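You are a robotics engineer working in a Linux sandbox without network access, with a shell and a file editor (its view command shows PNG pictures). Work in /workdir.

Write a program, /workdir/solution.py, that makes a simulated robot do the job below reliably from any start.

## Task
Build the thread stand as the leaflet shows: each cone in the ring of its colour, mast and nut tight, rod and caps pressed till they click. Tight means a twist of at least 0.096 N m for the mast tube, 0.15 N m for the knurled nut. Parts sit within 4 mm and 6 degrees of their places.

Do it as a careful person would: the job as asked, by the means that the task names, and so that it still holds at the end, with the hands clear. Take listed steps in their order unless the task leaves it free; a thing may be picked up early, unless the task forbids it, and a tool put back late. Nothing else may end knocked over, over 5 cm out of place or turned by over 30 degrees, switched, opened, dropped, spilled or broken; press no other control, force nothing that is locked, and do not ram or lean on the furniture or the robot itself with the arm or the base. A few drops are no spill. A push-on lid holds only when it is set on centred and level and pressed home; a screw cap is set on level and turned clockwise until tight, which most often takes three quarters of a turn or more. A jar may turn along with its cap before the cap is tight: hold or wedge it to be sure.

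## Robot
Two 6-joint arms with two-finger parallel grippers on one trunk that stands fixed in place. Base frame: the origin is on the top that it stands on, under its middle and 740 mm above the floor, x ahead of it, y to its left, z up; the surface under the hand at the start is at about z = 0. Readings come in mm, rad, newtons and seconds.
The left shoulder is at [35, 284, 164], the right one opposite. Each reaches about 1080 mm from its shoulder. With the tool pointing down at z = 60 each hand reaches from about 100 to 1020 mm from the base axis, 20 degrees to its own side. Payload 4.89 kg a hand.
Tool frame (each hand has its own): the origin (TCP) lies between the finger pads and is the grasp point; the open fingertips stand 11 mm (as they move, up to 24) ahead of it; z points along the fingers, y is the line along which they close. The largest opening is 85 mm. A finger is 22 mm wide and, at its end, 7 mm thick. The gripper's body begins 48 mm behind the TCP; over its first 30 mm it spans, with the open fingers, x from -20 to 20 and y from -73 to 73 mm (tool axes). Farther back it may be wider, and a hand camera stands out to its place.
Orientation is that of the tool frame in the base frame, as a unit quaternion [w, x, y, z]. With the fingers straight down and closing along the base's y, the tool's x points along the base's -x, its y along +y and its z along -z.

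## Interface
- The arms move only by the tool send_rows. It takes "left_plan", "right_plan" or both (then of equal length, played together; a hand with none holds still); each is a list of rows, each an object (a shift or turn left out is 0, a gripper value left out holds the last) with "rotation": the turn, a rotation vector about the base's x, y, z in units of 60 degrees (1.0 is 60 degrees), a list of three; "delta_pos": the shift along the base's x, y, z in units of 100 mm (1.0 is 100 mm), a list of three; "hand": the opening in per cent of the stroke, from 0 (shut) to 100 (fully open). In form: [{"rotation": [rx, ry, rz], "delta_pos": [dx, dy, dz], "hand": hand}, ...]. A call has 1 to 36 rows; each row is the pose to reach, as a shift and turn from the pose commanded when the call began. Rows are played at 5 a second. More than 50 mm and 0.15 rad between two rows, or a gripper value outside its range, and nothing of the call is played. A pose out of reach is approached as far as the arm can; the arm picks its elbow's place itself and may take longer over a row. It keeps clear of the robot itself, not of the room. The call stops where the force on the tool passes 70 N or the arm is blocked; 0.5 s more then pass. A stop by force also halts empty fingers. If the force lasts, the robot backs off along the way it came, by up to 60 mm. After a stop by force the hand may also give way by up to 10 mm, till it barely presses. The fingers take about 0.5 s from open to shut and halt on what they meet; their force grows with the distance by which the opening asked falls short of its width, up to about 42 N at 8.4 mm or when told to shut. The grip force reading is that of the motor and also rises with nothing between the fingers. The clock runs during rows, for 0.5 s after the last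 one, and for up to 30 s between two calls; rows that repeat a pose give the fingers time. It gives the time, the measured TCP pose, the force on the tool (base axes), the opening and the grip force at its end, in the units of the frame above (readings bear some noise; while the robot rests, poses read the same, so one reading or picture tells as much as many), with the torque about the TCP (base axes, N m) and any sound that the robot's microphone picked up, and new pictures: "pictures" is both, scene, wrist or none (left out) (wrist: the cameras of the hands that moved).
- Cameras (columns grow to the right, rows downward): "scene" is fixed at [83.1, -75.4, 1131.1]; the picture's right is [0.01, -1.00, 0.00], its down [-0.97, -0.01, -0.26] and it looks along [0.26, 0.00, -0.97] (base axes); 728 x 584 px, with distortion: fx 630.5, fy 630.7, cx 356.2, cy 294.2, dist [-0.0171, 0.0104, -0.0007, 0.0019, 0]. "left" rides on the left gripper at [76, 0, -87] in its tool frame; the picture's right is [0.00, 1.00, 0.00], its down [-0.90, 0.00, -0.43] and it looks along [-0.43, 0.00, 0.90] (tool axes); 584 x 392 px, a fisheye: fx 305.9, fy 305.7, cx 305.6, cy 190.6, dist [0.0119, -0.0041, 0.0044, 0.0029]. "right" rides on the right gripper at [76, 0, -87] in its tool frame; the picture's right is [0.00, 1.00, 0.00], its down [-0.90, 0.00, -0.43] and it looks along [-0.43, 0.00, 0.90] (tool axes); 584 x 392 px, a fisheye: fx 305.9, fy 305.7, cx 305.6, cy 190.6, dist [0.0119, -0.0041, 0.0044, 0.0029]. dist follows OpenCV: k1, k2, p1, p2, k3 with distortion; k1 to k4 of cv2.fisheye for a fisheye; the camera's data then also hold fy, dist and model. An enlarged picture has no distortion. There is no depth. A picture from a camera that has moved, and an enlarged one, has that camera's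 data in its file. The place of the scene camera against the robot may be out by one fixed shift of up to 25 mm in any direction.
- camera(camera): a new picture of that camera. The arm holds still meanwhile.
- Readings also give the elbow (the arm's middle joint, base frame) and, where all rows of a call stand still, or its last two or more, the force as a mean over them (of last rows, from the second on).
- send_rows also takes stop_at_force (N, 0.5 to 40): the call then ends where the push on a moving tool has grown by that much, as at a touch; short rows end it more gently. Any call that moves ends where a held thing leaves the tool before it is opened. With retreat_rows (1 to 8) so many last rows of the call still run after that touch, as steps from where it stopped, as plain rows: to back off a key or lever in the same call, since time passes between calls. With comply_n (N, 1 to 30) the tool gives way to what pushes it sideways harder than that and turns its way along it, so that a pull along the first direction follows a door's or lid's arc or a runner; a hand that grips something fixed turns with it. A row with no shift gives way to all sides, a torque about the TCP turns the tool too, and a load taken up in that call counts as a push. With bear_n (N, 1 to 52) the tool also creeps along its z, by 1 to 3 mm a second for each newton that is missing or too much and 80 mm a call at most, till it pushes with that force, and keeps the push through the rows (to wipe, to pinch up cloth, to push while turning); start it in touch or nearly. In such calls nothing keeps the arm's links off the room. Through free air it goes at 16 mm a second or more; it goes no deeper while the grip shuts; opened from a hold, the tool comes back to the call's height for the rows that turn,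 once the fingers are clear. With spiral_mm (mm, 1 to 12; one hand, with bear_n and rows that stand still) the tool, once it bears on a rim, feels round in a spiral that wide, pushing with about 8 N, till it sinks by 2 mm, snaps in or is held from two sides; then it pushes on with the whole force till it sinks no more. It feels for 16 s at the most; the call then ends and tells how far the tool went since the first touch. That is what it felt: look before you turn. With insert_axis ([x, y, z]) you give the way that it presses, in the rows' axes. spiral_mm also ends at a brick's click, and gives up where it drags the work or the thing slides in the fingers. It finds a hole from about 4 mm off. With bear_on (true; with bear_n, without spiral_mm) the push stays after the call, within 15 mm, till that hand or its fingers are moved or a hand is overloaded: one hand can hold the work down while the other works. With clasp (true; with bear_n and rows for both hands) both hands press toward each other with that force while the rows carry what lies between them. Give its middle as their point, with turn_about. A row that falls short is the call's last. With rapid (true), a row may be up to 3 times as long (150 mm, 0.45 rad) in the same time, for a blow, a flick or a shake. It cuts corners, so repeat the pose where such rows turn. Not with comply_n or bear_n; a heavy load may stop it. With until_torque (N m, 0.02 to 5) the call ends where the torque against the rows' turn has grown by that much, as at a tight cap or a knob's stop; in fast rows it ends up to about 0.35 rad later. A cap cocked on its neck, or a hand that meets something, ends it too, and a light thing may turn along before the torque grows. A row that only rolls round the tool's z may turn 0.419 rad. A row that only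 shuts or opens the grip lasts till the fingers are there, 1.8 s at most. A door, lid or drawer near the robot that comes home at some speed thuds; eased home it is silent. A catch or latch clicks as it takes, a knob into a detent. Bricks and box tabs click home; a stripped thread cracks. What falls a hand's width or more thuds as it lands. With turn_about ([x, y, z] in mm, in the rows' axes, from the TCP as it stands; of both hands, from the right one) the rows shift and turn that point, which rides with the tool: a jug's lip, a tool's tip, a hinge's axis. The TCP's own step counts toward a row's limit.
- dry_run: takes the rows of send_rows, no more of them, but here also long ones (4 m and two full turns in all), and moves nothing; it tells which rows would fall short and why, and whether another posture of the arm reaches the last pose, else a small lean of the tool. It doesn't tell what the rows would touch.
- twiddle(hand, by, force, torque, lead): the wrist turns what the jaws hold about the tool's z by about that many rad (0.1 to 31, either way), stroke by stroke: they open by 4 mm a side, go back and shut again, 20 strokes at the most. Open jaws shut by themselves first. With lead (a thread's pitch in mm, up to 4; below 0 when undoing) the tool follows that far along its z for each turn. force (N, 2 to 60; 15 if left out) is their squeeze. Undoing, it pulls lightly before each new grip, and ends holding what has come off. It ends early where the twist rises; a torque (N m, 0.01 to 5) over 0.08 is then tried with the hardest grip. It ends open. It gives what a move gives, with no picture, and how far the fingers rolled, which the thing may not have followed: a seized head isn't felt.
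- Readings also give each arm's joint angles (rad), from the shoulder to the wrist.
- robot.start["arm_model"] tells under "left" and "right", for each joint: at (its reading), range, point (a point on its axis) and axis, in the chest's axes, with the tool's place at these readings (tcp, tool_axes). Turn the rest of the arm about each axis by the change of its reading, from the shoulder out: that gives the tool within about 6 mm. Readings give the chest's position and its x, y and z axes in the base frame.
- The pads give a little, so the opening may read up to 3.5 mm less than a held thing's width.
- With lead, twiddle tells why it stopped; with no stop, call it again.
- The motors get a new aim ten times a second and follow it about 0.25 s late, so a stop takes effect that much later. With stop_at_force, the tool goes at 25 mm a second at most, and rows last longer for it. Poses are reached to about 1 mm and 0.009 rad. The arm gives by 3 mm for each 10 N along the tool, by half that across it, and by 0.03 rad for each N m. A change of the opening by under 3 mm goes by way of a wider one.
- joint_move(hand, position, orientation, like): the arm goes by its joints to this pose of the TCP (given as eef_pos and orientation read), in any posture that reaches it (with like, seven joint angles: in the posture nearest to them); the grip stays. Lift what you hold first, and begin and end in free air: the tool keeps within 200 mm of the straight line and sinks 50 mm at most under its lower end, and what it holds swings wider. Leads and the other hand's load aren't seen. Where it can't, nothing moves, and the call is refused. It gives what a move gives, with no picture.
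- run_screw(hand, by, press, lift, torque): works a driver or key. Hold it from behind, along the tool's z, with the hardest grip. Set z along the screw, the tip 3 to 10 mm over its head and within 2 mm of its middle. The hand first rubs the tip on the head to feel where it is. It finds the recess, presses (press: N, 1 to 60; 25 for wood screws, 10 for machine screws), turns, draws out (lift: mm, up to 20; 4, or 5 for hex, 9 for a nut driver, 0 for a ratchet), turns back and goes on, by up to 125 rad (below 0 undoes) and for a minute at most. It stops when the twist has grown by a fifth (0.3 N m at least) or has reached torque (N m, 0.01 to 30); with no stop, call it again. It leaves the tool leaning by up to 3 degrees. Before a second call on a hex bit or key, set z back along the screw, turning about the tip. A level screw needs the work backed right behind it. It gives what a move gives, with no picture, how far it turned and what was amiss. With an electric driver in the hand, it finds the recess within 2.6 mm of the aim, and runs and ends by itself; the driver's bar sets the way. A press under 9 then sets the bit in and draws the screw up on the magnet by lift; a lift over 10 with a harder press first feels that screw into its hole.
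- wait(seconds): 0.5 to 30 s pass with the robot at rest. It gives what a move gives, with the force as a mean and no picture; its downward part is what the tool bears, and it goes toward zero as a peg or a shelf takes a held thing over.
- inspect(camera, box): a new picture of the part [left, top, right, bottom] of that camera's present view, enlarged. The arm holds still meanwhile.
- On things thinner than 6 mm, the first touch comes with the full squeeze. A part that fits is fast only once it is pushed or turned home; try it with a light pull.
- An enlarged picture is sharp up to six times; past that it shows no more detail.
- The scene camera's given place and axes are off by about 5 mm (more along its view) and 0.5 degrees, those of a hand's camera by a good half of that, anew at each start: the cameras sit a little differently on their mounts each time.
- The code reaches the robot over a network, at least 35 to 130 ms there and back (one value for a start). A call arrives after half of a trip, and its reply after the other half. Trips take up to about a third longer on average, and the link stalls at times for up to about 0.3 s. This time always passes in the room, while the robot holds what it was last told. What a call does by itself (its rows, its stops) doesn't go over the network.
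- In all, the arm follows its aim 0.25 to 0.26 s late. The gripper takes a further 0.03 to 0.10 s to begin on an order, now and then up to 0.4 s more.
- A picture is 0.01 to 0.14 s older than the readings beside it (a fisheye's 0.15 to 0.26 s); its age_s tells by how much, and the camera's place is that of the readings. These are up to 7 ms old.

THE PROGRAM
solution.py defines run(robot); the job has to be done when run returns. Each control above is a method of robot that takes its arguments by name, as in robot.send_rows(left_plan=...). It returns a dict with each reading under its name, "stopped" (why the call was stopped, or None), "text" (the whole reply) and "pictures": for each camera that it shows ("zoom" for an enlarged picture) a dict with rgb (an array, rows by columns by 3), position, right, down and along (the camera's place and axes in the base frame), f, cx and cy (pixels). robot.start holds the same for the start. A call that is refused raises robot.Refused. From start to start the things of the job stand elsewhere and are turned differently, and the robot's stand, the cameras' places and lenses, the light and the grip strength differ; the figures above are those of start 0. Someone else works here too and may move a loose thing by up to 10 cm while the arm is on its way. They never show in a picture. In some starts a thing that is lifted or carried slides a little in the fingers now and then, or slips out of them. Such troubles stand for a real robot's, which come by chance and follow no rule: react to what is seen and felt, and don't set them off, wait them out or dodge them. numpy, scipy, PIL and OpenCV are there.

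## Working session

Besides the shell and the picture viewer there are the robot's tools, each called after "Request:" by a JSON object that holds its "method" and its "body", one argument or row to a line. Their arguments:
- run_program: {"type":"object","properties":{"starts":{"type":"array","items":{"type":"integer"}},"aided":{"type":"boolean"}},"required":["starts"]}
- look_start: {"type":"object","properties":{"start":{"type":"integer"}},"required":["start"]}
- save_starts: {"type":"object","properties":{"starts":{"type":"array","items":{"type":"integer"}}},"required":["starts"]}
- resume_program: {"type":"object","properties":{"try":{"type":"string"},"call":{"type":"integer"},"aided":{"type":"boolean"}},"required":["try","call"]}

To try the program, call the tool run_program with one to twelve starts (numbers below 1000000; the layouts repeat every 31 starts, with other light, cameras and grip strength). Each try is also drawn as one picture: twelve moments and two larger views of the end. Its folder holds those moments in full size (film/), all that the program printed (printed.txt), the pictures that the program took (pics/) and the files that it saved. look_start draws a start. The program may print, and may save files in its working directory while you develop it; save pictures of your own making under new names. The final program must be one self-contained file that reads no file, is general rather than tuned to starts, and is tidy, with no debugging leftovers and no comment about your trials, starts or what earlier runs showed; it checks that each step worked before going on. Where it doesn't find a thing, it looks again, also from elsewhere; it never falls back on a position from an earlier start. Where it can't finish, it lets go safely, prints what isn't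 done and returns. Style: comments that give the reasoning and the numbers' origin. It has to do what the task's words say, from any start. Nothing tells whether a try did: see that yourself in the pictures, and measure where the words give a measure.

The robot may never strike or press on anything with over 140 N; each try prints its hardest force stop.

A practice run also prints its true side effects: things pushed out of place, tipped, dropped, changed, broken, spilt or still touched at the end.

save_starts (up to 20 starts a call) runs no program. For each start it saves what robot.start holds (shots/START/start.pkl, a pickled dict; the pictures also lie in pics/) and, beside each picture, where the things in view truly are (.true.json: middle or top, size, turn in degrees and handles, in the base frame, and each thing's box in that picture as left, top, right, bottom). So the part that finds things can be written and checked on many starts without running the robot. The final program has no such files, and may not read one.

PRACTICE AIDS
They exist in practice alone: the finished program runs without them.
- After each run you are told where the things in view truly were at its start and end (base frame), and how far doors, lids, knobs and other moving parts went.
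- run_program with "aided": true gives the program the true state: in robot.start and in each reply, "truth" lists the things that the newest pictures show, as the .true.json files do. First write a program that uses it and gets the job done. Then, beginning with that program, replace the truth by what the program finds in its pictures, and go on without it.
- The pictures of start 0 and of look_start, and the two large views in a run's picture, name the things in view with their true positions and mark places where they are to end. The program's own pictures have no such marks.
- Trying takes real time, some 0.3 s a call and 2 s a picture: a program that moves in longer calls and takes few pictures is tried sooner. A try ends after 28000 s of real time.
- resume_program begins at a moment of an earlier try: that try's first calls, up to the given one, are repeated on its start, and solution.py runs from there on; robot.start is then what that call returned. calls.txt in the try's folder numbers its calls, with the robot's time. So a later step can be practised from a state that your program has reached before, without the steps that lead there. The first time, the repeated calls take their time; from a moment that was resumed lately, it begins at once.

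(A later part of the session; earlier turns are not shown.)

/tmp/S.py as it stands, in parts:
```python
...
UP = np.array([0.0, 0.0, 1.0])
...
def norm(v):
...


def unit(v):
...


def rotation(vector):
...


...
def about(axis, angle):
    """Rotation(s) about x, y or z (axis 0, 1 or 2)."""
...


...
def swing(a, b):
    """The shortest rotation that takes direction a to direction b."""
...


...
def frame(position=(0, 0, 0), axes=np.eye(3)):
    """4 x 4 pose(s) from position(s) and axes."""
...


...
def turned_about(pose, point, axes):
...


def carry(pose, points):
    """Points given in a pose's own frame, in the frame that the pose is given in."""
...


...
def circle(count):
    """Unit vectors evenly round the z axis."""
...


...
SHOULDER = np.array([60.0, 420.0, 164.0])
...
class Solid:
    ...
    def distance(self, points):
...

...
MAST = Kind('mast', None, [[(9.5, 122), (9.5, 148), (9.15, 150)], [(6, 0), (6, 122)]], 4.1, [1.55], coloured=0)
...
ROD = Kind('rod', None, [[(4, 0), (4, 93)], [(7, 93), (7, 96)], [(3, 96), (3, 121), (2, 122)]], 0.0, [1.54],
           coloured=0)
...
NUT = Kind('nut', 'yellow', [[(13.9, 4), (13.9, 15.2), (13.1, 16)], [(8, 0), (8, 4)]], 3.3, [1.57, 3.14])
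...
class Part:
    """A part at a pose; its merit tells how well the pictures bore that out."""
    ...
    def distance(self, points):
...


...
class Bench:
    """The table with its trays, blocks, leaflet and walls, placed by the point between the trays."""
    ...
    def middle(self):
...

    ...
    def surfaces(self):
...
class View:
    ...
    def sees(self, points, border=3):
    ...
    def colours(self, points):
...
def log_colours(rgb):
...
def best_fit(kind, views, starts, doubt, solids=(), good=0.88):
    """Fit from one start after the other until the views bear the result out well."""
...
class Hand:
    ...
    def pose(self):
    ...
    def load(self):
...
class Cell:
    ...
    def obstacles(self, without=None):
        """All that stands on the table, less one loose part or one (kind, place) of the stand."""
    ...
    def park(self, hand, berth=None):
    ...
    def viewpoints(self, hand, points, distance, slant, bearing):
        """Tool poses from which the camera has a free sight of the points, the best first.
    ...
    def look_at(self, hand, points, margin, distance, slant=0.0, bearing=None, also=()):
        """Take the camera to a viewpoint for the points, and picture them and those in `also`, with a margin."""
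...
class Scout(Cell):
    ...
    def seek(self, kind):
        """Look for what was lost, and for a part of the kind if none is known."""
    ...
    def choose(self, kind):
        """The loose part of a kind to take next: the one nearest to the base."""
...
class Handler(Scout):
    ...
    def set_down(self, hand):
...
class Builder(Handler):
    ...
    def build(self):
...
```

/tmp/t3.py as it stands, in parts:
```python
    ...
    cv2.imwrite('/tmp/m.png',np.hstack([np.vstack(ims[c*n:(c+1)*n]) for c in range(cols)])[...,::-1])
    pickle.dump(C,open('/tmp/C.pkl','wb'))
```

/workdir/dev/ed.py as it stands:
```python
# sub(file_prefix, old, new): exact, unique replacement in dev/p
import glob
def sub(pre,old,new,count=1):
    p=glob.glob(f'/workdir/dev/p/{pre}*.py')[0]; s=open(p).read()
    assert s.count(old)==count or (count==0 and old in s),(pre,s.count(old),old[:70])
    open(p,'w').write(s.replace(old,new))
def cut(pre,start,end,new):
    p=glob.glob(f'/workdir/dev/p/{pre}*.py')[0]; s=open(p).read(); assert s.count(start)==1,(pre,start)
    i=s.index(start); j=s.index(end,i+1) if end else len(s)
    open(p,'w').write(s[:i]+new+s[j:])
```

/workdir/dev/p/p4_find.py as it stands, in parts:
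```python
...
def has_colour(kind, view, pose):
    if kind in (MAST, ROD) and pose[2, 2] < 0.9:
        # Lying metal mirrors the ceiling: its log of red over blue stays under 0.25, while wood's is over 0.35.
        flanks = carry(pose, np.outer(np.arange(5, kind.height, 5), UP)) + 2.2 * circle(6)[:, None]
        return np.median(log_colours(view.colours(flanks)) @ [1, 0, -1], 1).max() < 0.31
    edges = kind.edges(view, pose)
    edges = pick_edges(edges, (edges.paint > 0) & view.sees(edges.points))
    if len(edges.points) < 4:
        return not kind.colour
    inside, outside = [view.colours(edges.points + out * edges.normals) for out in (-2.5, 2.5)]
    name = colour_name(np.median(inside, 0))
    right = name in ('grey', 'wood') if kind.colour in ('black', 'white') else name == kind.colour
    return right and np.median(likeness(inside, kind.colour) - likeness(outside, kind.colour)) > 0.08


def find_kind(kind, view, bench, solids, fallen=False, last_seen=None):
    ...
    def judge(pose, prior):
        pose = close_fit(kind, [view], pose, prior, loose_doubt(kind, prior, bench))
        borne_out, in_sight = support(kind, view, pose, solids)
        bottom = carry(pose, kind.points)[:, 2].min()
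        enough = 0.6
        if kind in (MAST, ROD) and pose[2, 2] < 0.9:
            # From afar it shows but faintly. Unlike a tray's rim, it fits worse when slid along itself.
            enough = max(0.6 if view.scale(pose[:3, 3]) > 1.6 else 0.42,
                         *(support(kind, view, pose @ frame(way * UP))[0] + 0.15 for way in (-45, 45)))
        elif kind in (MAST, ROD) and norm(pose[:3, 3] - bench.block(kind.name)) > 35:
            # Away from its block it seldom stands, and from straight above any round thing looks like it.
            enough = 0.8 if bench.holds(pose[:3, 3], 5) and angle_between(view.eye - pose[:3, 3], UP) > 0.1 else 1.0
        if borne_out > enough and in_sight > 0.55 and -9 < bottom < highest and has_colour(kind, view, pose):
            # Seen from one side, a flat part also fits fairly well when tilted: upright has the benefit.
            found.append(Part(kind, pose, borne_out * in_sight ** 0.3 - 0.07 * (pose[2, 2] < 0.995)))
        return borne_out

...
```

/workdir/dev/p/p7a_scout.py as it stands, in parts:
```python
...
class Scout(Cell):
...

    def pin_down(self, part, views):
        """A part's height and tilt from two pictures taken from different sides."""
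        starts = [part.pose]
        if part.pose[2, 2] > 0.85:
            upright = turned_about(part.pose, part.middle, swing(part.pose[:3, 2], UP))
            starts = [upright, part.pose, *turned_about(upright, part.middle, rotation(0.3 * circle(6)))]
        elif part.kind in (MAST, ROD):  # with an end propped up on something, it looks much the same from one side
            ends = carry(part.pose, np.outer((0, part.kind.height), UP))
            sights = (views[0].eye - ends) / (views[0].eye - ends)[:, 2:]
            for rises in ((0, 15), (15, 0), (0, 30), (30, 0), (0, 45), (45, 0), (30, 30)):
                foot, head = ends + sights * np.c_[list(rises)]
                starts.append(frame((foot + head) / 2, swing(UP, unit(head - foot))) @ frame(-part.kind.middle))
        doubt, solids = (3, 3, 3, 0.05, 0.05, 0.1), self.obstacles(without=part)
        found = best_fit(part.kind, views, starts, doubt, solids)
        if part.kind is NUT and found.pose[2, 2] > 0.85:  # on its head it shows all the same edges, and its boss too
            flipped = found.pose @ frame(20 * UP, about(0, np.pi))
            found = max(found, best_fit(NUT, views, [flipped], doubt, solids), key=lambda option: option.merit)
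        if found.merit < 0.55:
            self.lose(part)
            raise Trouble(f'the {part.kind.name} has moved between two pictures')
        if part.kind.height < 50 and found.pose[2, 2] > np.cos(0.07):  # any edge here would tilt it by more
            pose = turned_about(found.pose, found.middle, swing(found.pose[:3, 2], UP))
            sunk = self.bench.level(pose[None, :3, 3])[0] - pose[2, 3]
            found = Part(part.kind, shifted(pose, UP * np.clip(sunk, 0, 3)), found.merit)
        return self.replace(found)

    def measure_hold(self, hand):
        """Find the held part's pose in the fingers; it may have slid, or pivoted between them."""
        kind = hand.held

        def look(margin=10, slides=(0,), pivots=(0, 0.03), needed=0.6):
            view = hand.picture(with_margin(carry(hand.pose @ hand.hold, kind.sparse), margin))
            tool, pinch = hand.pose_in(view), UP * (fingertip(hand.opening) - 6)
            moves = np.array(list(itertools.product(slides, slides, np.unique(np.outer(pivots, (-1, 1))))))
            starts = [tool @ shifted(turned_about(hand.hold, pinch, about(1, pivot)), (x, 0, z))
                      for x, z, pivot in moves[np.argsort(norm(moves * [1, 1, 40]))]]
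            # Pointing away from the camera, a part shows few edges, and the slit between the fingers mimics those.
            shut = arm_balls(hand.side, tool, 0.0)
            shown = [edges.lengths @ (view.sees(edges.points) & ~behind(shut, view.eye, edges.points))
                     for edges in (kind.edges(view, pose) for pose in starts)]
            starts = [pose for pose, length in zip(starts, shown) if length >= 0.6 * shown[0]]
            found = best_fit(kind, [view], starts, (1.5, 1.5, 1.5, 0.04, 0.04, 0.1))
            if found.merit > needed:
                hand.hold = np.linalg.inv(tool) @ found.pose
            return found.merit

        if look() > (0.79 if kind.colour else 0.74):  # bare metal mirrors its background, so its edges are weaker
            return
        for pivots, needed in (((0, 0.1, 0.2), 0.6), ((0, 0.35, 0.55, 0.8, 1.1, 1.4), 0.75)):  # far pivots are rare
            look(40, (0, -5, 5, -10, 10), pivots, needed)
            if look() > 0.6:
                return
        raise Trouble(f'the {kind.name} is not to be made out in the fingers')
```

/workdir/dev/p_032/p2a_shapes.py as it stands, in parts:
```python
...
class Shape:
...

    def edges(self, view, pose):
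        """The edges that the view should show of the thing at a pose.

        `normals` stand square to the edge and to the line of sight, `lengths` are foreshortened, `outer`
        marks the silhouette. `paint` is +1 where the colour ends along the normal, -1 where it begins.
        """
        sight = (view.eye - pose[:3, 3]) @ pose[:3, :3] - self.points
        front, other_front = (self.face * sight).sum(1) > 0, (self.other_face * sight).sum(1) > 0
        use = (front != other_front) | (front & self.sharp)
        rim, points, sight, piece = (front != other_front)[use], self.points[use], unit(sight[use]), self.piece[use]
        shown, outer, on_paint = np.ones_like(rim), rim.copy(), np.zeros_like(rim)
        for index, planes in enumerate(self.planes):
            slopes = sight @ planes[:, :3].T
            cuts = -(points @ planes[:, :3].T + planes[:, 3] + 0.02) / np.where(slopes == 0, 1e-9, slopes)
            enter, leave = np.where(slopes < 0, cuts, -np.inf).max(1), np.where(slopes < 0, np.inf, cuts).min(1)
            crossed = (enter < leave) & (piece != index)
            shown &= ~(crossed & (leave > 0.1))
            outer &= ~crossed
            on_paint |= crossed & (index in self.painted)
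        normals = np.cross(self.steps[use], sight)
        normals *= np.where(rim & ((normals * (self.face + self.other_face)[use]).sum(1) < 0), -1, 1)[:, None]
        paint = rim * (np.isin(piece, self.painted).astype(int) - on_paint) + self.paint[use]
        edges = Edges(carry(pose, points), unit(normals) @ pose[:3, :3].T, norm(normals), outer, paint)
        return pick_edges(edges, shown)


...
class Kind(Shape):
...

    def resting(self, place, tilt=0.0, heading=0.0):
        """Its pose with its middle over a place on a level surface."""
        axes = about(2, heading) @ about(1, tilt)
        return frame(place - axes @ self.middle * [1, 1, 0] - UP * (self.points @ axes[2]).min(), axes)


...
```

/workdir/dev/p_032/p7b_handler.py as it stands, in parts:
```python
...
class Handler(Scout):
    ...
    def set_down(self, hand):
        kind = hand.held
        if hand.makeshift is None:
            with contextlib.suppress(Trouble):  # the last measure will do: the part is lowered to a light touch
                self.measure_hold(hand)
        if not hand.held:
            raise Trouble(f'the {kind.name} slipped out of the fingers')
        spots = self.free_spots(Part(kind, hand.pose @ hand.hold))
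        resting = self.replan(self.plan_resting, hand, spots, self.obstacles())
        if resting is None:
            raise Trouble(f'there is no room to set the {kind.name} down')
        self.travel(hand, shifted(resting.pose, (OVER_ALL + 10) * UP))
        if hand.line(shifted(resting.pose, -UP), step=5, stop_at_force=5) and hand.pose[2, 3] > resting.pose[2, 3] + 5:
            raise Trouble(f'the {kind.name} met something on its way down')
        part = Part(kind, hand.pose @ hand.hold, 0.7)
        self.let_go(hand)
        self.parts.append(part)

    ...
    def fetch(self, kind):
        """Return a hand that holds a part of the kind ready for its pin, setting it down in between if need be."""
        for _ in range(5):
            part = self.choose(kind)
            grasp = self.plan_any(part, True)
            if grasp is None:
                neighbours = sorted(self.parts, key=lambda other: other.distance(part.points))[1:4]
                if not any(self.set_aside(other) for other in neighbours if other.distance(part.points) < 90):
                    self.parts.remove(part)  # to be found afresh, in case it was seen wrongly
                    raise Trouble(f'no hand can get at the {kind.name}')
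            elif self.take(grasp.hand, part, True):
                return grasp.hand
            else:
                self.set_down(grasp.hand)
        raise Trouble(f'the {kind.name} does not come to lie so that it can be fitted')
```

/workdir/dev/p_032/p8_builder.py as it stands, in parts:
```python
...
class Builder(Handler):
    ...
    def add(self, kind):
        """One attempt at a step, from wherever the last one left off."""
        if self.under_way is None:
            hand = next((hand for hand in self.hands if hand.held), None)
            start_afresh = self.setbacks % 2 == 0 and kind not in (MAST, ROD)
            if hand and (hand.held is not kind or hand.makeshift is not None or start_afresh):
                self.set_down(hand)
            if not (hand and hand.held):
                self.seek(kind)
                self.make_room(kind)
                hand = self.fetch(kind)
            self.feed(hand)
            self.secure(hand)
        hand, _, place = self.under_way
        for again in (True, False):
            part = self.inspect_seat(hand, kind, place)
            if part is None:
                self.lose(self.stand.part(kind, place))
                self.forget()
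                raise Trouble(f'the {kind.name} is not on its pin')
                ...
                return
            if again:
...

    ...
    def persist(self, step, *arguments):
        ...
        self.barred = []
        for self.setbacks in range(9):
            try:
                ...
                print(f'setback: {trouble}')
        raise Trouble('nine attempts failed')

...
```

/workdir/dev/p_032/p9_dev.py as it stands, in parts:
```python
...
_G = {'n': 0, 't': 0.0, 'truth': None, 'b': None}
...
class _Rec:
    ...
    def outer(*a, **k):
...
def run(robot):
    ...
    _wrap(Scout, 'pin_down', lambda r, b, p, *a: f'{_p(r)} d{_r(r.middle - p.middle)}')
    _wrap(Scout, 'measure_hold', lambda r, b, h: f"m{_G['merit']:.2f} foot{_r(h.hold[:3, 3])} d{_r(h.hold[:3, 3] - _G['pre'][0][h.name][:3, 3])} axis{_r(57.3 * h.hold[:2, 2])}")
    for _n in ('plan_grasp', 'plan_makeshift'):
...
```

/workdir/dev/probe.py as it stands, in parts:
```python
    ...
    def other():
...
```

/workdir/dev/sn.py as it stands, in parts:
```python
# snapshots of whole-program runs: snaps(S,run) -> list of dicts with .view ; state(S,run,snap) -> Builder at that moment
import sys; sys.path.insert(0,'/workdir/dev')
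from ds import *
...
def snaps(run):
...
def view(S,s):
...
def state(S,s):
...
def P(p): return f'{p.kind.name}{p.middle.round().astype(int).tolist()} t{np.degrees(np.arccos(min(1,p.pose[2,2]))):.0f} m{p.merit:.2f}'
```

View /tmp/m.png

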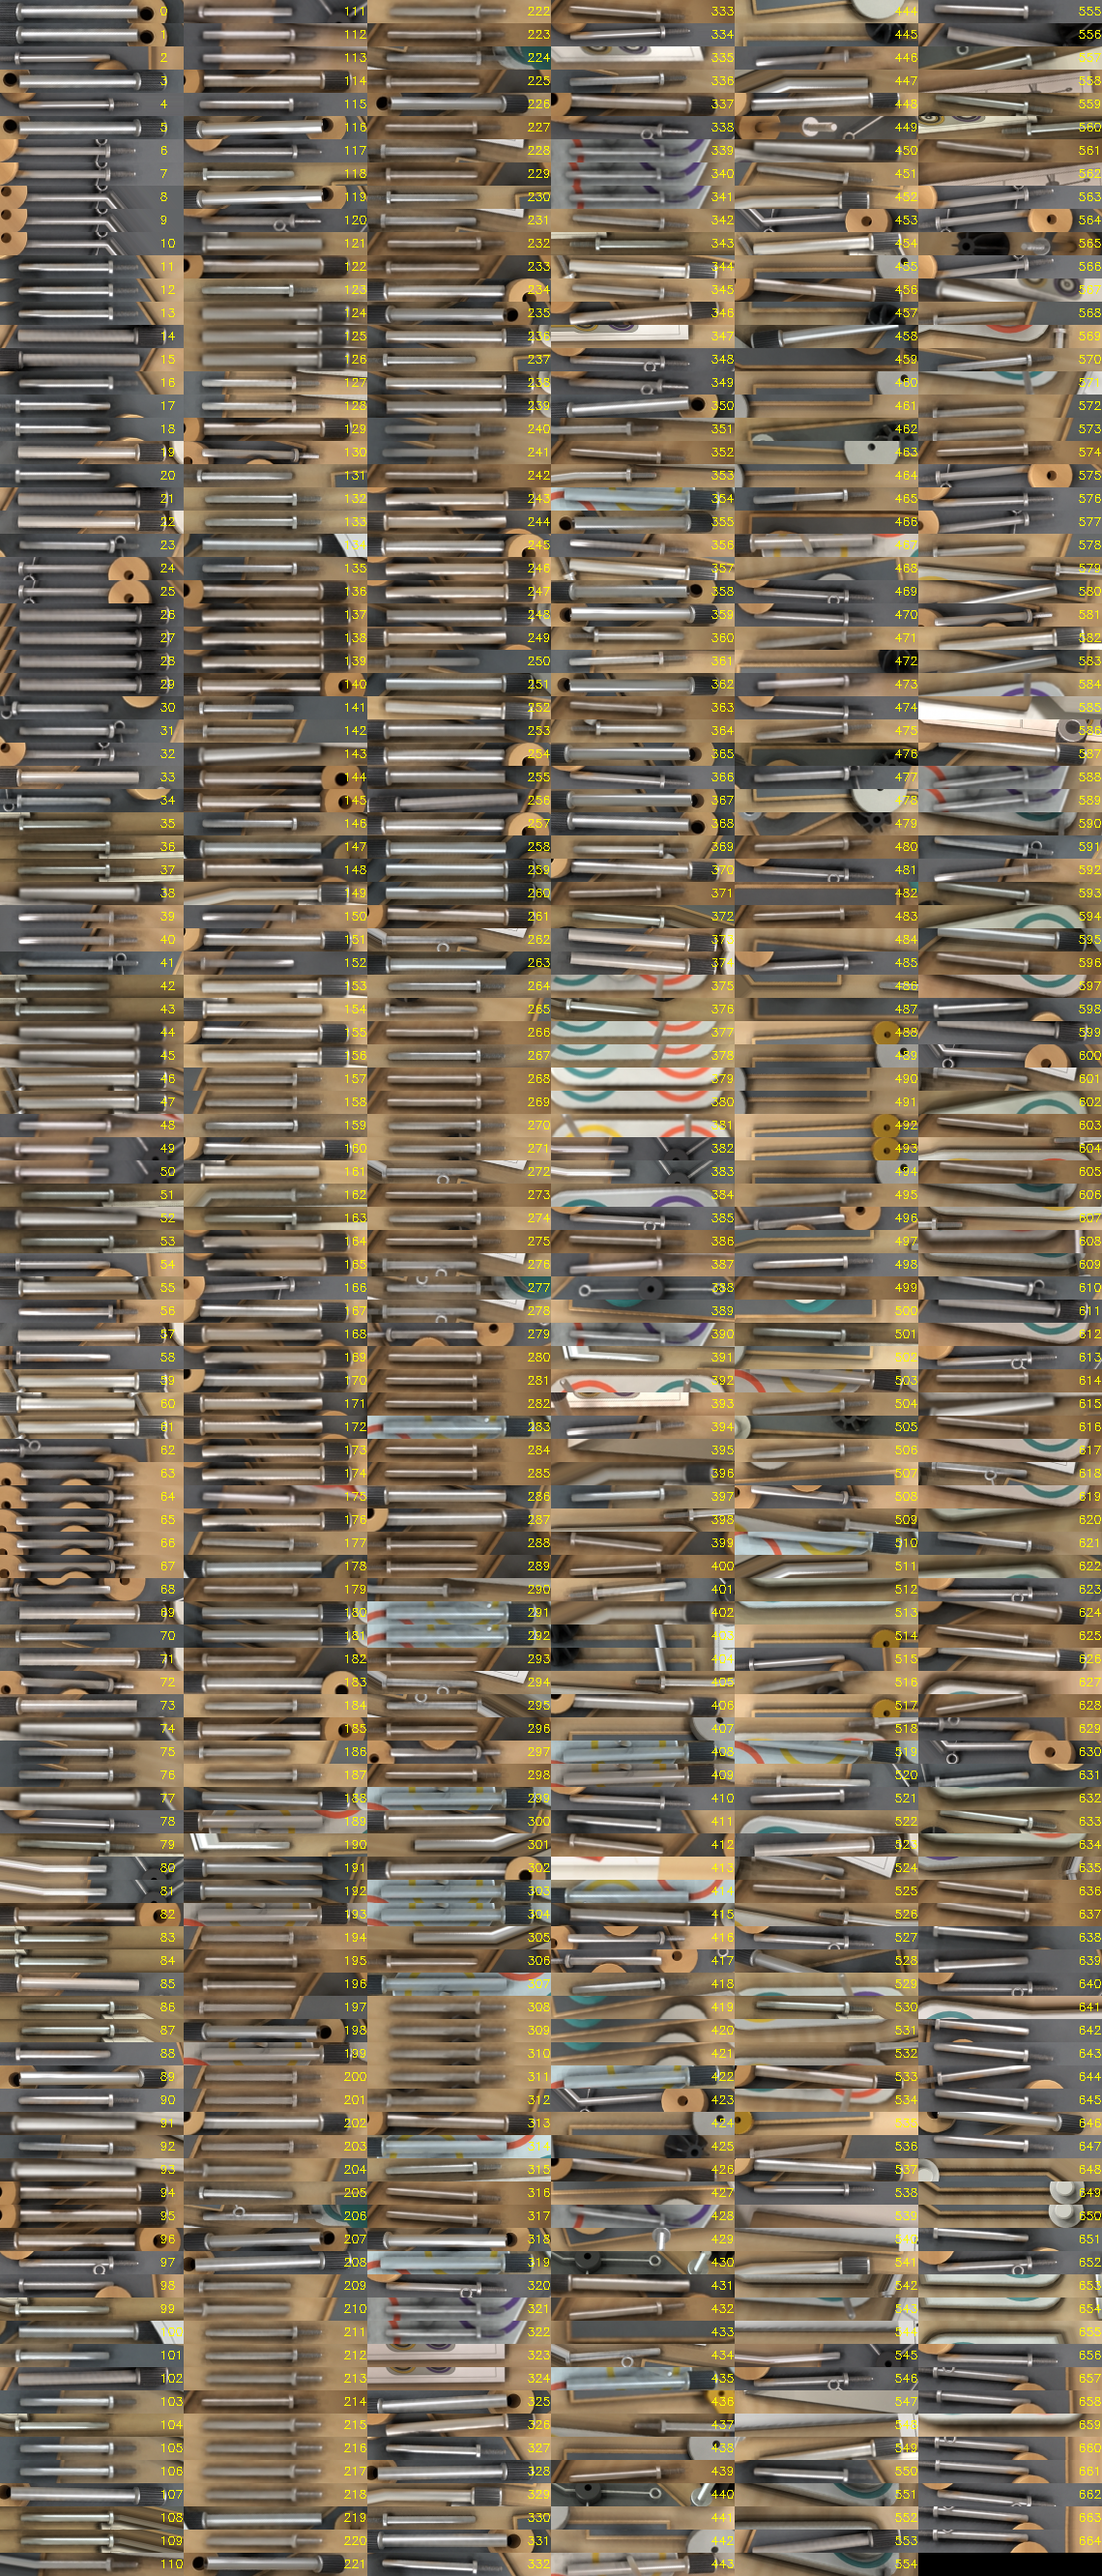

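```bash
cd /workdir; cat > /tmp/t4.py <<'E'
import sys; sys.path.insert(0,'/tmp')
from t3 import *
C=pickle.load(open('/tmp/C.pkl','rb')); print('ridge at',[(i,round(C[i]['ridge'],2)) for i in(200,280,320,340,380,420)])
pics={}
for r in R: pics.setdefault((r['run'],r['n']),[]).append(r)
def mid(r,f=1): q=r['fits'][f][0]; return q[:3,3]+q[:3,2]*(61 if r['k']=='rod' else 75)
T={}
for key,L in pics.items():
    t=[r for r in L if r['sight']>.55 and r['warm']<.35 and r['ridge']>C[345]['ridge'] and max(r['s'])>.45]
    if t: T[key]=max(t,key=lambda r:np.mean(r['s']))
print(len(T),'of',len(pics))
pc=lambda x:np.percentile(x,(0,5,15,50,95,100)).round(2)
for k in('rod','mast'):
  for near in(1,0):
    t=[r for r in T.values() if r['k']==k and (r['scale']>1.6)==near]
    print(k,'near' if near else 'far',len(t),'warm',pc([r['warm'] for r in t]),'col',sum(r['col'] for r in t))
    for f in range(3):
        fl=[r['s'][f] for key,L in pics.items() for r in L if r['k']==k and (r['scale']>1.6)==near and r['sight']>.55 and r['warm']<.31 and r['s'][f]>r['slid'][f]+.12 and (key not in T or np.linalg.norm(mid(r)-mid(T[key]))>70)]
        sense=[r['s'][f]-max([o['s'][f] for o in pics[r['run'],r['n']] if o['fits'][f][0][:3,2]@r['fits'][f][0][:3,2]<-.9 and np.linalg.norm(mid(o)-mid(r))<50]+[0]) for r in t]
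        print('  ',f,'s',pc([r['s'][f] for r in t])[:4],'-slid',pc([r['s'][f]-r['slid'][f] for r in t])[:4],'sense',pc(sense)[:4],'false',np.sort(fl)[::-1][:5].round(2))
low=sorted(T.values(),key=lambda r:r['s'][1]-r['slid'][1])[:14]+sorted(T.values(),key=lambda r:-r['warm'])[:14]
ims=[]
for r in low:
    im=np.pad(r['strip'],((0,0),(0,150),(0,0))); cv2.putText(im,f"{r['run']}:{r['n']} {r['scale']:.1f}",(382,22),0,.45,(255,255,0),1); cv2.putText(im,f"{r['s'][1]:.2f} {r['slid'][1]:.2f} w{r['warm']:.2f}",(382,45),0,.45,(255,255,0),1); ims.append(im)
cv2.imwrite('/tmp/m.png',np.hstack([np.vstack(ims[:14]),np.vstack(ims[14:])])[...,::-1])
E
python3 /tmp/t4.py
```

```text
ridge at [(200, np.float64(0.44)), (280, np.float64(0.36)), (320, np.float64(0.29)), (340, np.float64(0.24)), (380, np.float64(0.0)), (420, np.float64(-0.2))]
101 of 183
rod near 34 warm [-0.01  0.01  0.02  0.07  0.22  0.22] col 33
   0 s [0.38 0.52 0.73 0.79] -slid [-0.18 -0.01  0.07  0.3 ] sense [-0.07  0.04  0.1   0.2 ] false [0.99 0.89 0.77 0.75 0.72]
   1 s [0.59 0.71 0.76 0.85] -slid [-0.12 -0.01  0.12  0.35] sense [-0.12  0.02  0.11  0.18] false [0.99 0.91 0.77 0.73 0.68]
   2 s [0.64 0.67 0.73 0.86] -slid [-0.07 -0.    0.17  0.29] sense [-0.13  0.01  0.1   0.2 ] false [0.94 0.88 0.81 0.68 0.67]
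rod far 32 warm [-0.01  0.01  0.03  0.07  0.2   0.2 ] col 32
   0 s [0.7  0.73 0.75 0.83] -slid [0.04 0.12 0.17 0.3 ] sense [-0.11  0.    0.07  0.13] false [0.54 0.46 0.42 0.4 ]
   1 s [0.75 0.78 0.82 0.9 ] -slid [0.11 0.15 0.24 0.34] sense [-0.09  0.02  0.05  0.15] false [0.64 0.58 0.47]
   2 s [0.75 0.77 0.81 0.91] -slid [0.12 0.18 0.27 0.35] sense [-0.07  0.02  0.06  0.14] false [0.63 0.47]
mast near 14 warm [-0.1  -0.04  0.01  0.05  0.11  0.14] col 14
   0 s [0.57 0.59 0.75 0.86] -slid [-0.19 -0.07  0.12  0.25] sense [-0.    0.03  0.07  0.12] false [0.59 0.58]
   1 s [0.61 0.62 0.63 0.78] -slid [-0.13 -0.01  0.1   0.19] sense [-0.07 -0.05 -0.04  0.13] false [0.48]
   2 s [0.59 0.62 0.66 0.83] -slid [-0.12  0.01  0.14  0.21] sense [-0.07 -0.04 -0.    0.1 ] false [0.58 0.53 0.53]
mast far 21 warm [-0.11 -0.1  -0.02  0.06  0.18  0.18] col 21
   0 s [0.59 0.6  0.66 0.8 ] -slid [0.06 0.17 0.22 0.28] sense [-0.01 -0.    0.06  0.12] false [0.96 0.91 0.89 0.88 0.86]
   1 s [0.54 0.57 0.75 0.87] -slid [0.08 0.11 0.15 0.31] sense [-0.03 -0.02  0.04  0.1 ] false [0.97 0.92 0.89 0.89 0.89]
   2 s [0.38 0.69 0.78 0.88] -slid [-0.03  0.13  0.17  0.31] sense [-0.12 -0.08  0.    0.1 ] false [0.92 0.86 0.8  0.8  0.78]
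```

View /tmp/m.png

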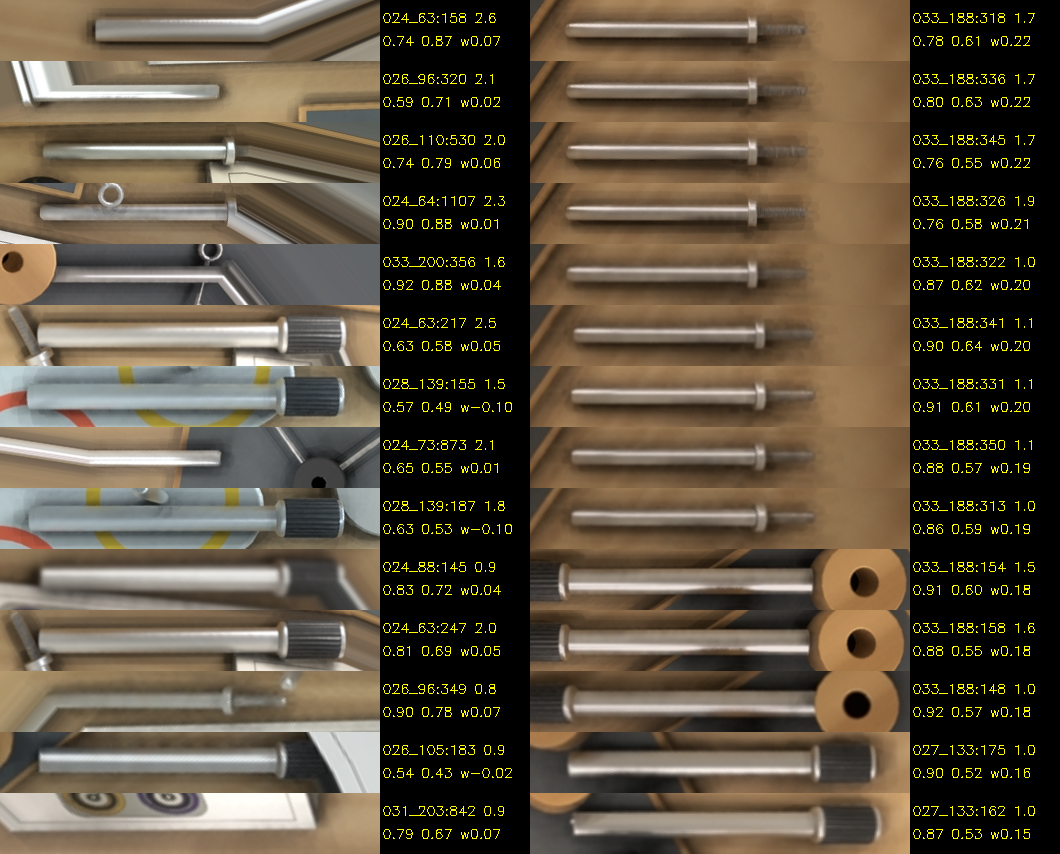

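```bash
cd /workdir; cat >> /tmp/t4.py <<'E'
print('----')
def ok(r,margin):
    L=np.log(r['strip'].astype(float)+12); w=11 if r['k']=='rod' else 16; f=1 if r['k']=='rod' else 0
    core,*sides=[np.median(L[30+y*w,50:220:10],0) for y in(0,-1,1)]
    return core[0]-core[2]<.31 and core.mean()>np.mean(sides,1).max()+.1 and r['sight']>.55 and r['s'][f]>max(.6 if r['scale']>1.6 else .42,r['slid'][f]+margin)
def old(r,m): return r['col'] and r['sight']>.55 and r['s'][0]>max(.6 if r['scale']>1.6 else .42,r['slid'][0]+.15)
for rule,m in((old,.15),(ok,.15),(ok,.1),(ok,.06)):
    tp=0; fp=[]; fn=[]
    for key,L in pics.items():
        a=[r for r in L if rule(r,m)]; f=int(rule is ok and L[0]['k']=='rod')
        b=a and max(a,key=lambda r:r['s'][f]*r['fits'][f][2]**.3)
        if b and key in T and np.linalg.norm(mid(b)-mid(T[key]))<40: tp+=1
        elif b: fp.append(f"{key[0]}:{key[1]} {b['s'][f]:.2f}")
        elif key in T: fn.append(f"{key[0]}:{key[1]}")
    print(rule.__name__,m,tp,'FP',fp,'FN',fn)
E
python3 /tmp/t4.py | sed -n '/----/,$p'; cat dev/p/p5*.py | sed -n 1,175p
```

```text
----
old 0.15 85 FP ['024_63:212 0.89', '024_63:243 0.88', '024_63:267 0.61', '024_88:179 0.54', '026_110:158 0.45', '026_96:125 0.91', '026_96:129 0.96', '026_96:349 0.54', '028_137:141 0.70', '028_139:175 0.67', '033_188:119 0.62', '033_200:266 0.89', '033_200:464 0.77'] FN ['024_63:158', '024_63:217', '024_64:1107', '024_73:857', '024_73:873', '024_88:145', '026_110:530', '026_110:543', '026_96:320', '031_203:842', '033_188:318', '033_188:326', '033_188:336', '033_188:345', '033_200:356']
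ok 0.15 90 FP ['024_63:212 0.89', '024_63:243 0.88', '026_96:125 0.91', '026_96:129 0.96', '028_137:141 0.70', '033_200:266 0.91', '033_200:464 0.73'] FN ['024_63:158', '024_63:217', '024_64:1107', '024_73:857', '024_73:873', '024_88:145', '026_110:530', '026_96:320', '026_96:349', '031_203:842', '033_200:356']
ok 0.1 96 FP ['024_63:212 0.89', '024_63:243 0.88', '026_96:125 0.91', '026_96:129 0.96', '028_137:141 0.70', '033_200:266 0.91', '033_200:464 0.73'] FN ['024_63:158', '024_64:1107', '024_88:145', '026_110:530', '026_96:320']
ok 0.06 97 FP ['024_63:212 0.89', '024_63:243 0.88', '024_73:873 0.79', '026_96:125 0.91', '026_96:129 0.96', '028_137:141 0.70', '033_200:266 0.91', '033_200:464 0.73'] FN ['024_63:158', '026_110:530', '026_96:320']
# ------------------------------------------------------------------ moving a hand

ROW_SHIFT, ROW_TURN = 48.0, 0.145  # just under the limits of one row


class Hand:
    """One arm: its readings, the pose last commanded, its camera and what it holds."""

    def __init__(self, robot, name, readings, sounds):
        self.robot, self.name = robot, name
        self.readings, self.sounds = readings, sounds  # both shared with the other hand
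        self.side = 1 if name == 'left' else -1
        self.other = None
        self.aim = self.pose
        self.correction = np.zeros(6)
        self.lens = robot.start['pictures'][name]
        self.mount = np.linalg.inv(self.pose) @ View(self.lens, self.correction, None).given
        self.calibrated = False
        self.held = None  # the kind of part in the fingers
        self.hold = None  # its pose in the tool frame
        self.width = 0.0  # the opening at which the fingers closed on it
        self.makeshift = None  # the tool's axes, if the part was gripped just as it lay
        self.slipped = None  # a part that has left the fingers, as it would stand right under them
        self.trail = []  # the corners of its last way through free air, backward
        self.at_rest = True

    @property
    def pose(self):
        w, x, y, z = self.readings[self.name + '_orientation']
        return frame(self.readings[self.name + '_eef_pos'], Rotation.from_quat([x, y, z, w]).as_matrix())

    @property
    def joints(self):
        return np.delete(self.readings[self.name + '_joint angles'], 2)  # the third reading is a dummy

    @property
    def opening(self):
        return float(np.clip(self.readings[self.name + '_grip_width'], 0, WIDEST))

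    @property
    def force(self):
        return np.array(self.readings[self.name + '_ft_force'], float)

    @property
    def load(self):
        return self.held and np.pad(carry(self.hold, self.held.sparse), ((0, 0), (0, 1)))

    @property
    def foot(self):
        """Where the held part's foot is."""
        return (self.pose @ self.hold)[:3, 3]

    def _call(self, control, **arguments):
        try:
            reply = getattr(self.robot, control)(**arguments)
        except self.robot.Refused as refusal:
            raise Trouble(f'{control} was refused ({refusal})') from None
        self.readings.update({key: value for key, value in reply.items() if key.startswith(('left_', 'right_'))})
        self.sounds += re.findall('snap|click|pop', str(reply.get('heard')))
        return reply

    def _rows(self, poses):
        turns = turn_of(poses[:, :3, :3] @ self.aim[:3, :3].T)
        for before, turn in zip(turns, turns[1:]):
            if norm(turn - before) > np.pi:  # past half a turn
                turn *= 1 - 2 * np.pi / norm(turn)
        shifts = poses[:, :3, 3] - self.aim[:3, 3]
        return [{'rotation': (turn * 3 / np.pi).tolist(), 'delta_pos': (shift / 100).tolist()}
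                for turn, shift in zip(turns, shifts)]

    def _check_grip(self):
        if self.held and self.opening < self.width / 2:
            self.slipped, self.held = Part(self.held, shifted(self.pose @ self.hold, -self.foot[2] * UP)), None
            raise Trouble(f'the {self.slipped.kind.name} slipped out of the fingers')

    def may_play(self, poses):
        """Ask the robot, which keeps clear of its own body by a model of its own."""
        rows = self._rows(poses)[::-(len(poses) // 37 + 1)][::-1]
        return 'fall short' not in self._call('dry_run', **{self.name + '_plan': rows[-36:]})['text']

    def play(self, poses, opening=None, **options):
        """Play one row for each pose. Returns why it stopped, or None."""
        self.at_rest = False
        while len(poses):
            rows = self._rows(poses[:36])
            # A call ends before its rotation vectors come near half a turn or drift apart.
            turns = np.array([[0, 0, 0]] + [row['rotation'] for row in rows]) * np.pi / 3
            unfit = (norm(turns[1:]) > 2.9) | (norm(np.diff(turns, axis=0)) > 0.1499)
            rows = rows[:max(1, np.argmax(unfit))] if unfit.any() else rows
            if opening is not None:
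                rows[0]['hand'] = float(np.clip(100 * opening / WIDEST, 0, 100))
            reply = self._call('send_rows', **{self.name + '_plan': rows}, **options)
            stopped = reply['stopped']
            self.aim = self._stopped_at(poses[:len(rows)], stopped) if stopped else poses[len(rows) - 1]
            if 'out of reach' in reply['text'] and not stopped:
                self.aim = self.pose
                raise Trouble(f'the {self.name} arm fell short of a pose')
            self._check_grip()
            if stopped:
                return stopped
            poses = poses[len(rows):]
        return None

    def rest(self):
        """Wait until the arm has stopped creeping; a picture is older than the pose that comes with it."""
        for _ in range(0 if self.at_rest else 5):
            before = self.pose[:3, 3]
            self._call('wait', seconds=0.5)
            self._check_grip()
            if norm(self.pose[:3, 3] - before) < 0.25:
                break
        if not self.at_rest and norm(self.force) < 3:
            # The arm sticks up to 3 mm off its command, so one reading
            # only nudges the book-keeping of that command.
            far_off = norm(self.pose[:3, 3] - self.aim[:3, 3]) > 6
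            self.aim = blend(self.aim, self.pose, [1.0 if far_off else 0.35])[0]
        self.at_rest = True

    def _stopped_at(self, poses, stopped):
        """After a stop the command lies on the rows' line or at the measured pose, as the reply says."""
        if "row's line" not in stopped:
            return self.pose
        corners = np.concatenate([self.aim[None], poses])
        line = np.concatenate([blend(a, b, np.linspace(0, 1, 25)) for a, b in zip(corners, corners[1:])])
        return line[np.argmin(norm(line[:, :3, 3] - self.pose[:3, 3]))]

    def line(self, goal, step=ROW_SHIFT, **options):
        """Go straight to a pose in rows of at most `step`."""
        count = max(1, norm(goal[:3, 3] - self.aim[:3, 3]) / step,
                    norm(turn_of(goal[:3, :3] @ self.aim[:3, :3].T)) / ROW_TURN)
        return self.play(blend(self.aim, goal, np.linspace(0, 1, int(np.ceil(count)) + 1)[1:]), **options)

    def shift(self, shift, **options):
        return self.line(shifted(self.aim, shift), **options)

    def set_opening(self, opening):
        return self.play(self.aim[None], opening=opening)

    def twiddle(self, **options):
        reply = self._call('twiddle', hand=self.name, **options)
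        self.aim, self.at_rest = self.pose, False
        return reply

    def view_from(self, pose):
        """The camera's geometry with the tool at a pose."""
        view = View(self.lens, self.correction, None)
        view.given = pose @ self.mount
        view.correct(self.correction)
        return view

    def picture(self, points=None):
        """A new picture: whole, or enlarged to just hold the points."""
        self.rest()
        if points is None:
            picture = self._call('camera', camera=self.name)['pictures'][self.name]
        else:
            view = self.view_from(self.pose)
            pixels = view.project(points)
            low = np.clip(pixels.min(0), 0, view.size - 40)
            high = np.clip(pixels.max(0), low + 40, view.size)
            box = [int(edge) for edge in (*low, *high)]
            picture = self._call('inspect', camera=self.name, box=box)['pictures']['zoom']
        balls = np.concatenate([arm_balls(hand.side, hand.pose, hand.opening) for hand in (self, self.other)])
        return View(picture, self.correction, balls)

    def pose_in(self, view):
        """The tool's pose when the picture was taken; the camera's data have more digits than the readings."""
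        return view.given @ np.linalg.inv(self.mount)


def joint_path(side, corners):
    """Closely spaced tool poses through the corner poses, each leg straight in the joints."""
    joints, reachable = joints_for(side, np.array(corners))
    if not reachable[1:].all():
        return None
```

```bash
cd /workdir; python3 - <<'E'
import sys; sys.path.insert(0,'/workdir/dev')
from ed import *
sub('p2a','''    def resting(self, place, tilt=0.0, heading=0.0):''','''    def edges(self, view, pose):
        """A lying rod looks 0.6 mm thinner, as its flanks mirror the table."""
        edges = super().edges(view, pose)
        return edges._replace(points=edges.points - 0.3 * (self is ROD and pose[2, 2] < 0.5) * edges.normals)

    def resting(self, place, tilt=0.0, heading=0.0):''')
cut('p4',"        # Lying metal mirrors the ceiling","    edges = kind.edges(view, pose)",'''        # Lying metal mirrors the ceiling: it is brighter than the shadows on both its sides,
        # and its log of red over blue stays under 0.25, while wood's is over 0.35.
        axis = carry(pose, np.outer(np.arange(5, 90, 5), UP))
        aside = (kind.radius - 1.5) * unit(np.cross(pose[:3, 2], view.eye - axis[0]))
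        core, *sides = [np.median(log_colours(view.colours(axis + way * aside)), 0) for way in (0, -1, 1)]
        return core[0] - core[2] < 0.31 and core.mean() > np.mean(sides, 1).max() + 0.1
''')
sub('p4','[0] + 0.15 for way in (-45, 45))','[0] + 0.1 for way in (-45, 45))')
cut('p7a','''    def pin_down(self, part, views):''','''        if part.kind is NUT and found''','''    def bedded(self, part):
        """The pose in which a lying mast or rod would rest on what is under it, with its middle as low as can be."""
        stations, slopes = np.arange(0, part.kind.height, 2.0), np.linspace(-0.6, 0.6, 121)
        radii = np.max([max(section)[0] * (stations >= section[0][1]) * (stations <= section[-1][1])
                        for section in part.kind.sections], 0)
        heights = np.arange(Bench.BLOCK_TOP + 9)
        columns = carry(part.pose, np.outer(stations, UP))[:, None] * [1, 1, 0] + np.outer(heights - 0.5, UP)
        filled = [solid.distance(columns) < 0 for solid in self.bench.surfaces() + self.obstacles(without=part)]
        middles = ((np.any(filled, 0) * heights).max(1) + radii - np.outer(slopes, stations - stations.mean())).max(1)
        axes = about(2, np.arctan2(part.pose[1, 2], part.pose[0, 2])) @ about(1, np.arccos(slopes[middles.argmin()]))
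        return frame(np.r_[part.middle[:2], middles.min()], axes) @ frame(-part.kind.middle)

    def pin_down(self, part, views):
        """A part's height and tilt from two pictures taken from different sides."""
        starts, doubt, good, solids = [part.pose], (3, 3, 3, 0.05, 0.05, 0.1), 0.88, self.obstacles(without=part)
        if part.pose[2, 2] > 0.85:
            upright = turned_about(part.pose, part.middle, swing(part.pose[:3, 2], UP))
            starts = [upright, part.pose, *turned_about(upright, part.middle, rotation(0.3 * circle(6)))]
        elif part.kind in (MAST, ROD):  # its mirrored edges tell its height only to 5 mm
            starts, doubt, good = [self.bedded(part), part.pose], (0.5, 3, 3, 0.05, 0.01, 0.1), 0.68
        found = best_fit(part.kind, views, starts, doubt, solids, good)
''')
sub('p7a','''    def measure_hold(self, hand):
        """Find the held part's pose in the fingers; it may have slid, or pivoted between them."""
''','''    def side_views(self, hand):
        """A mast or rod that leans in the fingers points away from their camera: the other hand's has to help."""
        part, views = Part(hand.held, hand.pose @ hand.hold), []
        if part.kind in (MAST, ROD) and hand.hold[0, 2] > 0.4:
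            across = hand.pose[:3, 1] * (hand.pose[:3, 1] @ (part.middle - SHOULDER * [1, hand.other.side, 1]))
            with contextlib.suppress(Trouble):
                views.append(self.look_at(hand.other, part.points, 30, 300, 0.8, np.arctan2(across[1], across[0])))
            self.park(hand.other)
        return [view for view in views if view.sees(part.points).mean() > 0.5]

    def measure_hold(self, hand, side_views=()):
        """Find the held part's pose in the fingers; it may have slid, or pivoted between them."""
''')
sub('p7a','found = best_fit(kind, [view], starts, (1.5, 1.5, 1.5','found = best_fit(kind, [*side_views, view], starts, (1.5, 1.5, 1.5')
sub('p8','''            self.measure_hold(hand)
''','''            self.measure_hold(hand, self.side_views(hand))
''')
sub('p8','''            start_afresh = self.setbacks % 2 == 0 and kind not in (MAST, ROD)
            if hand and (hand.held is not kind or hand.makeshift is not None or start_afresh):
                self.set_down(hand)
''','''            if hand and (hand.held is not kind or hand.makeshift is not None):
                self.set_down(hand)
            elif hand and self.setbacks % 2 == 0 and (kind not in (MAST, ROD) or hand.hold[2, 2] > -0.7):
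                self.set_down(hand)  # for a fresh grip; a mast or rod that is held end on cannot be laid down
''')
sub('p8','for self.setbacks in range(9):','for self.setbacks in range(12):')
sub('p8',"'nine attempts failed'","'twelve attempts failed'")
sub('p7b','''            part = self.choose(kind)
''','''            self.seek(kind)
            part = self.choose(kind)
''')
sub('p9',"lambda r, b, h: f\"m{_G['merit']:.2f} foot","lambda r, b, h, sv=(): f\"{len(sv)}sv m{_G['merit']:.2f} foot")
E
grep -n "self.seek(kind)" -B2 -A3 dev/p/p8*.py
cat > /tmp/t5.py <<'E'
import sys,time,re; sys.path.insert(0,'/workdir/dev')
from sn import *
S=build()
for run in('033_200','033_188','033_126','033_185'):
    L=snaps(run)
    for a,s in zip(L,L[1:]):
        if s['who']=='take' and a['who']=='look_again':
            b,h=state(S,s); p=b.parts[-1]
            if p.pose[2,2]<.85:
                try: q=P(b.pin_down(p,[view(S,a),view(S,s)]))
                except S.Trouble as e: q=e
                b,h=state(S,s); print(run,s['n'],P(p),'| bed',P(S.Part(p.kind,b.bedded(b.parts[-1])))[-15:-5],'|',q)
        if s['who']=='line_up':
            b,h=state(S,s)
            if h.hold[0,2]>.4:
                part=S.Part(h.held,h.pose@h.hold); across=h.pose[:3,1]*(h.pose[:3,1]@(part.middle-S.SHOULDER*[1,h.other.side,1]))
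                V=b.viewpoints(h.other,part.points,300,.8,np.arctan2(across[1],across[0]))
                print('   side',s['n'],h.name,len(V),[round(float(S.unit(part.middle-(v@h.other.mount)[:3,3])@S.unit(across)),2) for v in V[:3]])
E
python3 /tmp/t5.py
```

```text
250-                self.set_down(hand)  # for a fresh grip; a mast or rod that is held end on cannot be laid down
251-            if not (hand and hand.held):
252:                self.seek(kind)
253-                self.make_room(kind)
254-                hand = self.fetch(kind)
255-            self.feed(hand)
033_200 134 mast[291, -229, 13] t87 m0.87 | bed , 16] t88  | mast[290, -228, 17] t88 m0.96
033_200 158 mast[284, -86, 16] t89 m0.89 | bed , 16] t88  | mast[285, -86, 17] t89 m0.92
   side 185 right 228 [0.71, 0.73, 0.7]
   side 196 right 224 [0.71, 0.62, 0.74]
033_200 270 rod[444, -266, 10] t90 m0.78 | bed  26] t108  | rod[444, -265, 27] t107 m0.86
033_200 286 rod[434, -263, 10] t88 m0.80 | bed , 14] t88  | rod[434, -262, 14] t87 m0.78
033_200 318 rod[493, -264, 11] t90 m0.77 | bed  26] t108  | rod[492, -264, 27] t108 m0.85
033_200 335 rod[492, -264, 10] t89 m0.76 | bed  26] t108  | rod[492, -264, 27] t108 m0.86
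033_200 369 rod[437, -156, 8] t89 m0.81 | bed , 33] t70  | rod[437, -156, 9] t89 m0.85
033_200 395 rod[249, -71, 9] t88 m0.87 | bed , 12] t90  | rod[249, -72, 13] t90 m0.73
033_200 472 rod[409, -171, 9] t88 m0.67 | bed  27] t106  | rod[409, -170, 27] t106 m0.62
033_200 493 rod[408, -168, 10] t88 m0.77 | bed , 14] t88  | rod[409, -169, 14] t88 m0.85
033_200 517 rod[458, -389, 5] t92 m0.73 | bed 9, 6] t88  | rod[458, -389, 6] t88 m0.87
033_200 553 rod[340, -295, 8] t86 m0.68 | bed , 12] t90  | rod[340, -294, 13] t90 m0.76
033_200 585 rod[428, -174, 10] t88 m0.79 | bed , 14] t88  | rod[428, -174, 14] t88 m0.89
   side 605 right 221 [0.76, 0.7, 0.73]
   side 612 right 230 [0.71, 0.75, 0.7]
   side 621 right 211 [0.76, 0.72, 0.76]
033_188 162 mast[519, -188, 9] t91 m0.68 | bed  27] t104  | mast[519, -188, 27] t104 m0.77
033_188 191 mast[433, -378, 8] t89 m0.87 | bed 8, 8] t88  | mast[433, -378, 8] t88 m0.89
   side 214 right 222 [0.71, 0.76, 0.74]
033_126 129 mast[405, -322, 7] t91 m0.74 | bed , 12] t92  | mast[405, -322, 11] t92 m0.80
033_126 169 mast[541, -211, 12] t90 m0.74 | bed  27] t104  | mast[542, -210, 27] t103 m0.78
033_126 195 mast[436, -378, 9] t89 m0.79 | bed 8, 8] t88  | mast[436, -378, 9] t88 m0.81
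   side 219 right 32 [0.96, 0.95, 0.99]
   side 229 right 223 [0.71, 0.76, 0.63]
033_126 310 rod[400, -245, 11] t88 m0.70 | bed , 14] t88  | rod[400, -244, 14] t87 m0.83
033_126 340 rod[444, -370, 9] t88 m0.62 | bed 0, 6] t88  | rod[444, -370, 6] t88 m0.63
033_126 372 rod[410, -115, 10] t88 m0.70 | bed , 14] t88  | rod[410, -115, 14] t87 m0.83
033_126 467 rod[264, -110, 10] t89 m0.86 | bed , 14] t88  | rod[264, -110, 14] t88 m0.92
033_126 498 rod[260, -140, 9] t88 m0.77 | bed , 14] t88  | rod[260, -141, 14] t88 m0.87
   side 531 left 200 [0.71, 0.84, 0.61]
   side 540 left 196 [0.83, 0.7, 0.64]
   side 578 left 193 [0.7, 0.65, 0.79]
   side 588 left 200 [0.7, 0.83, 0.6]
033_185 142 mast[504, -201, 11] t89 m0.65 | bed  29] t106  | mast[504, -202, 10] t89 m0.78
033_185 169 mast[446, -387, 12] t88 m0.84 | bed 7, 8] t88  | mast[447, -387, 8] t88 m0.64
033_185 203 mast[399, -220, 13] t89 m0.78 | bed  32] t101  | mast[399, -220, 32] t102 m0.95
```

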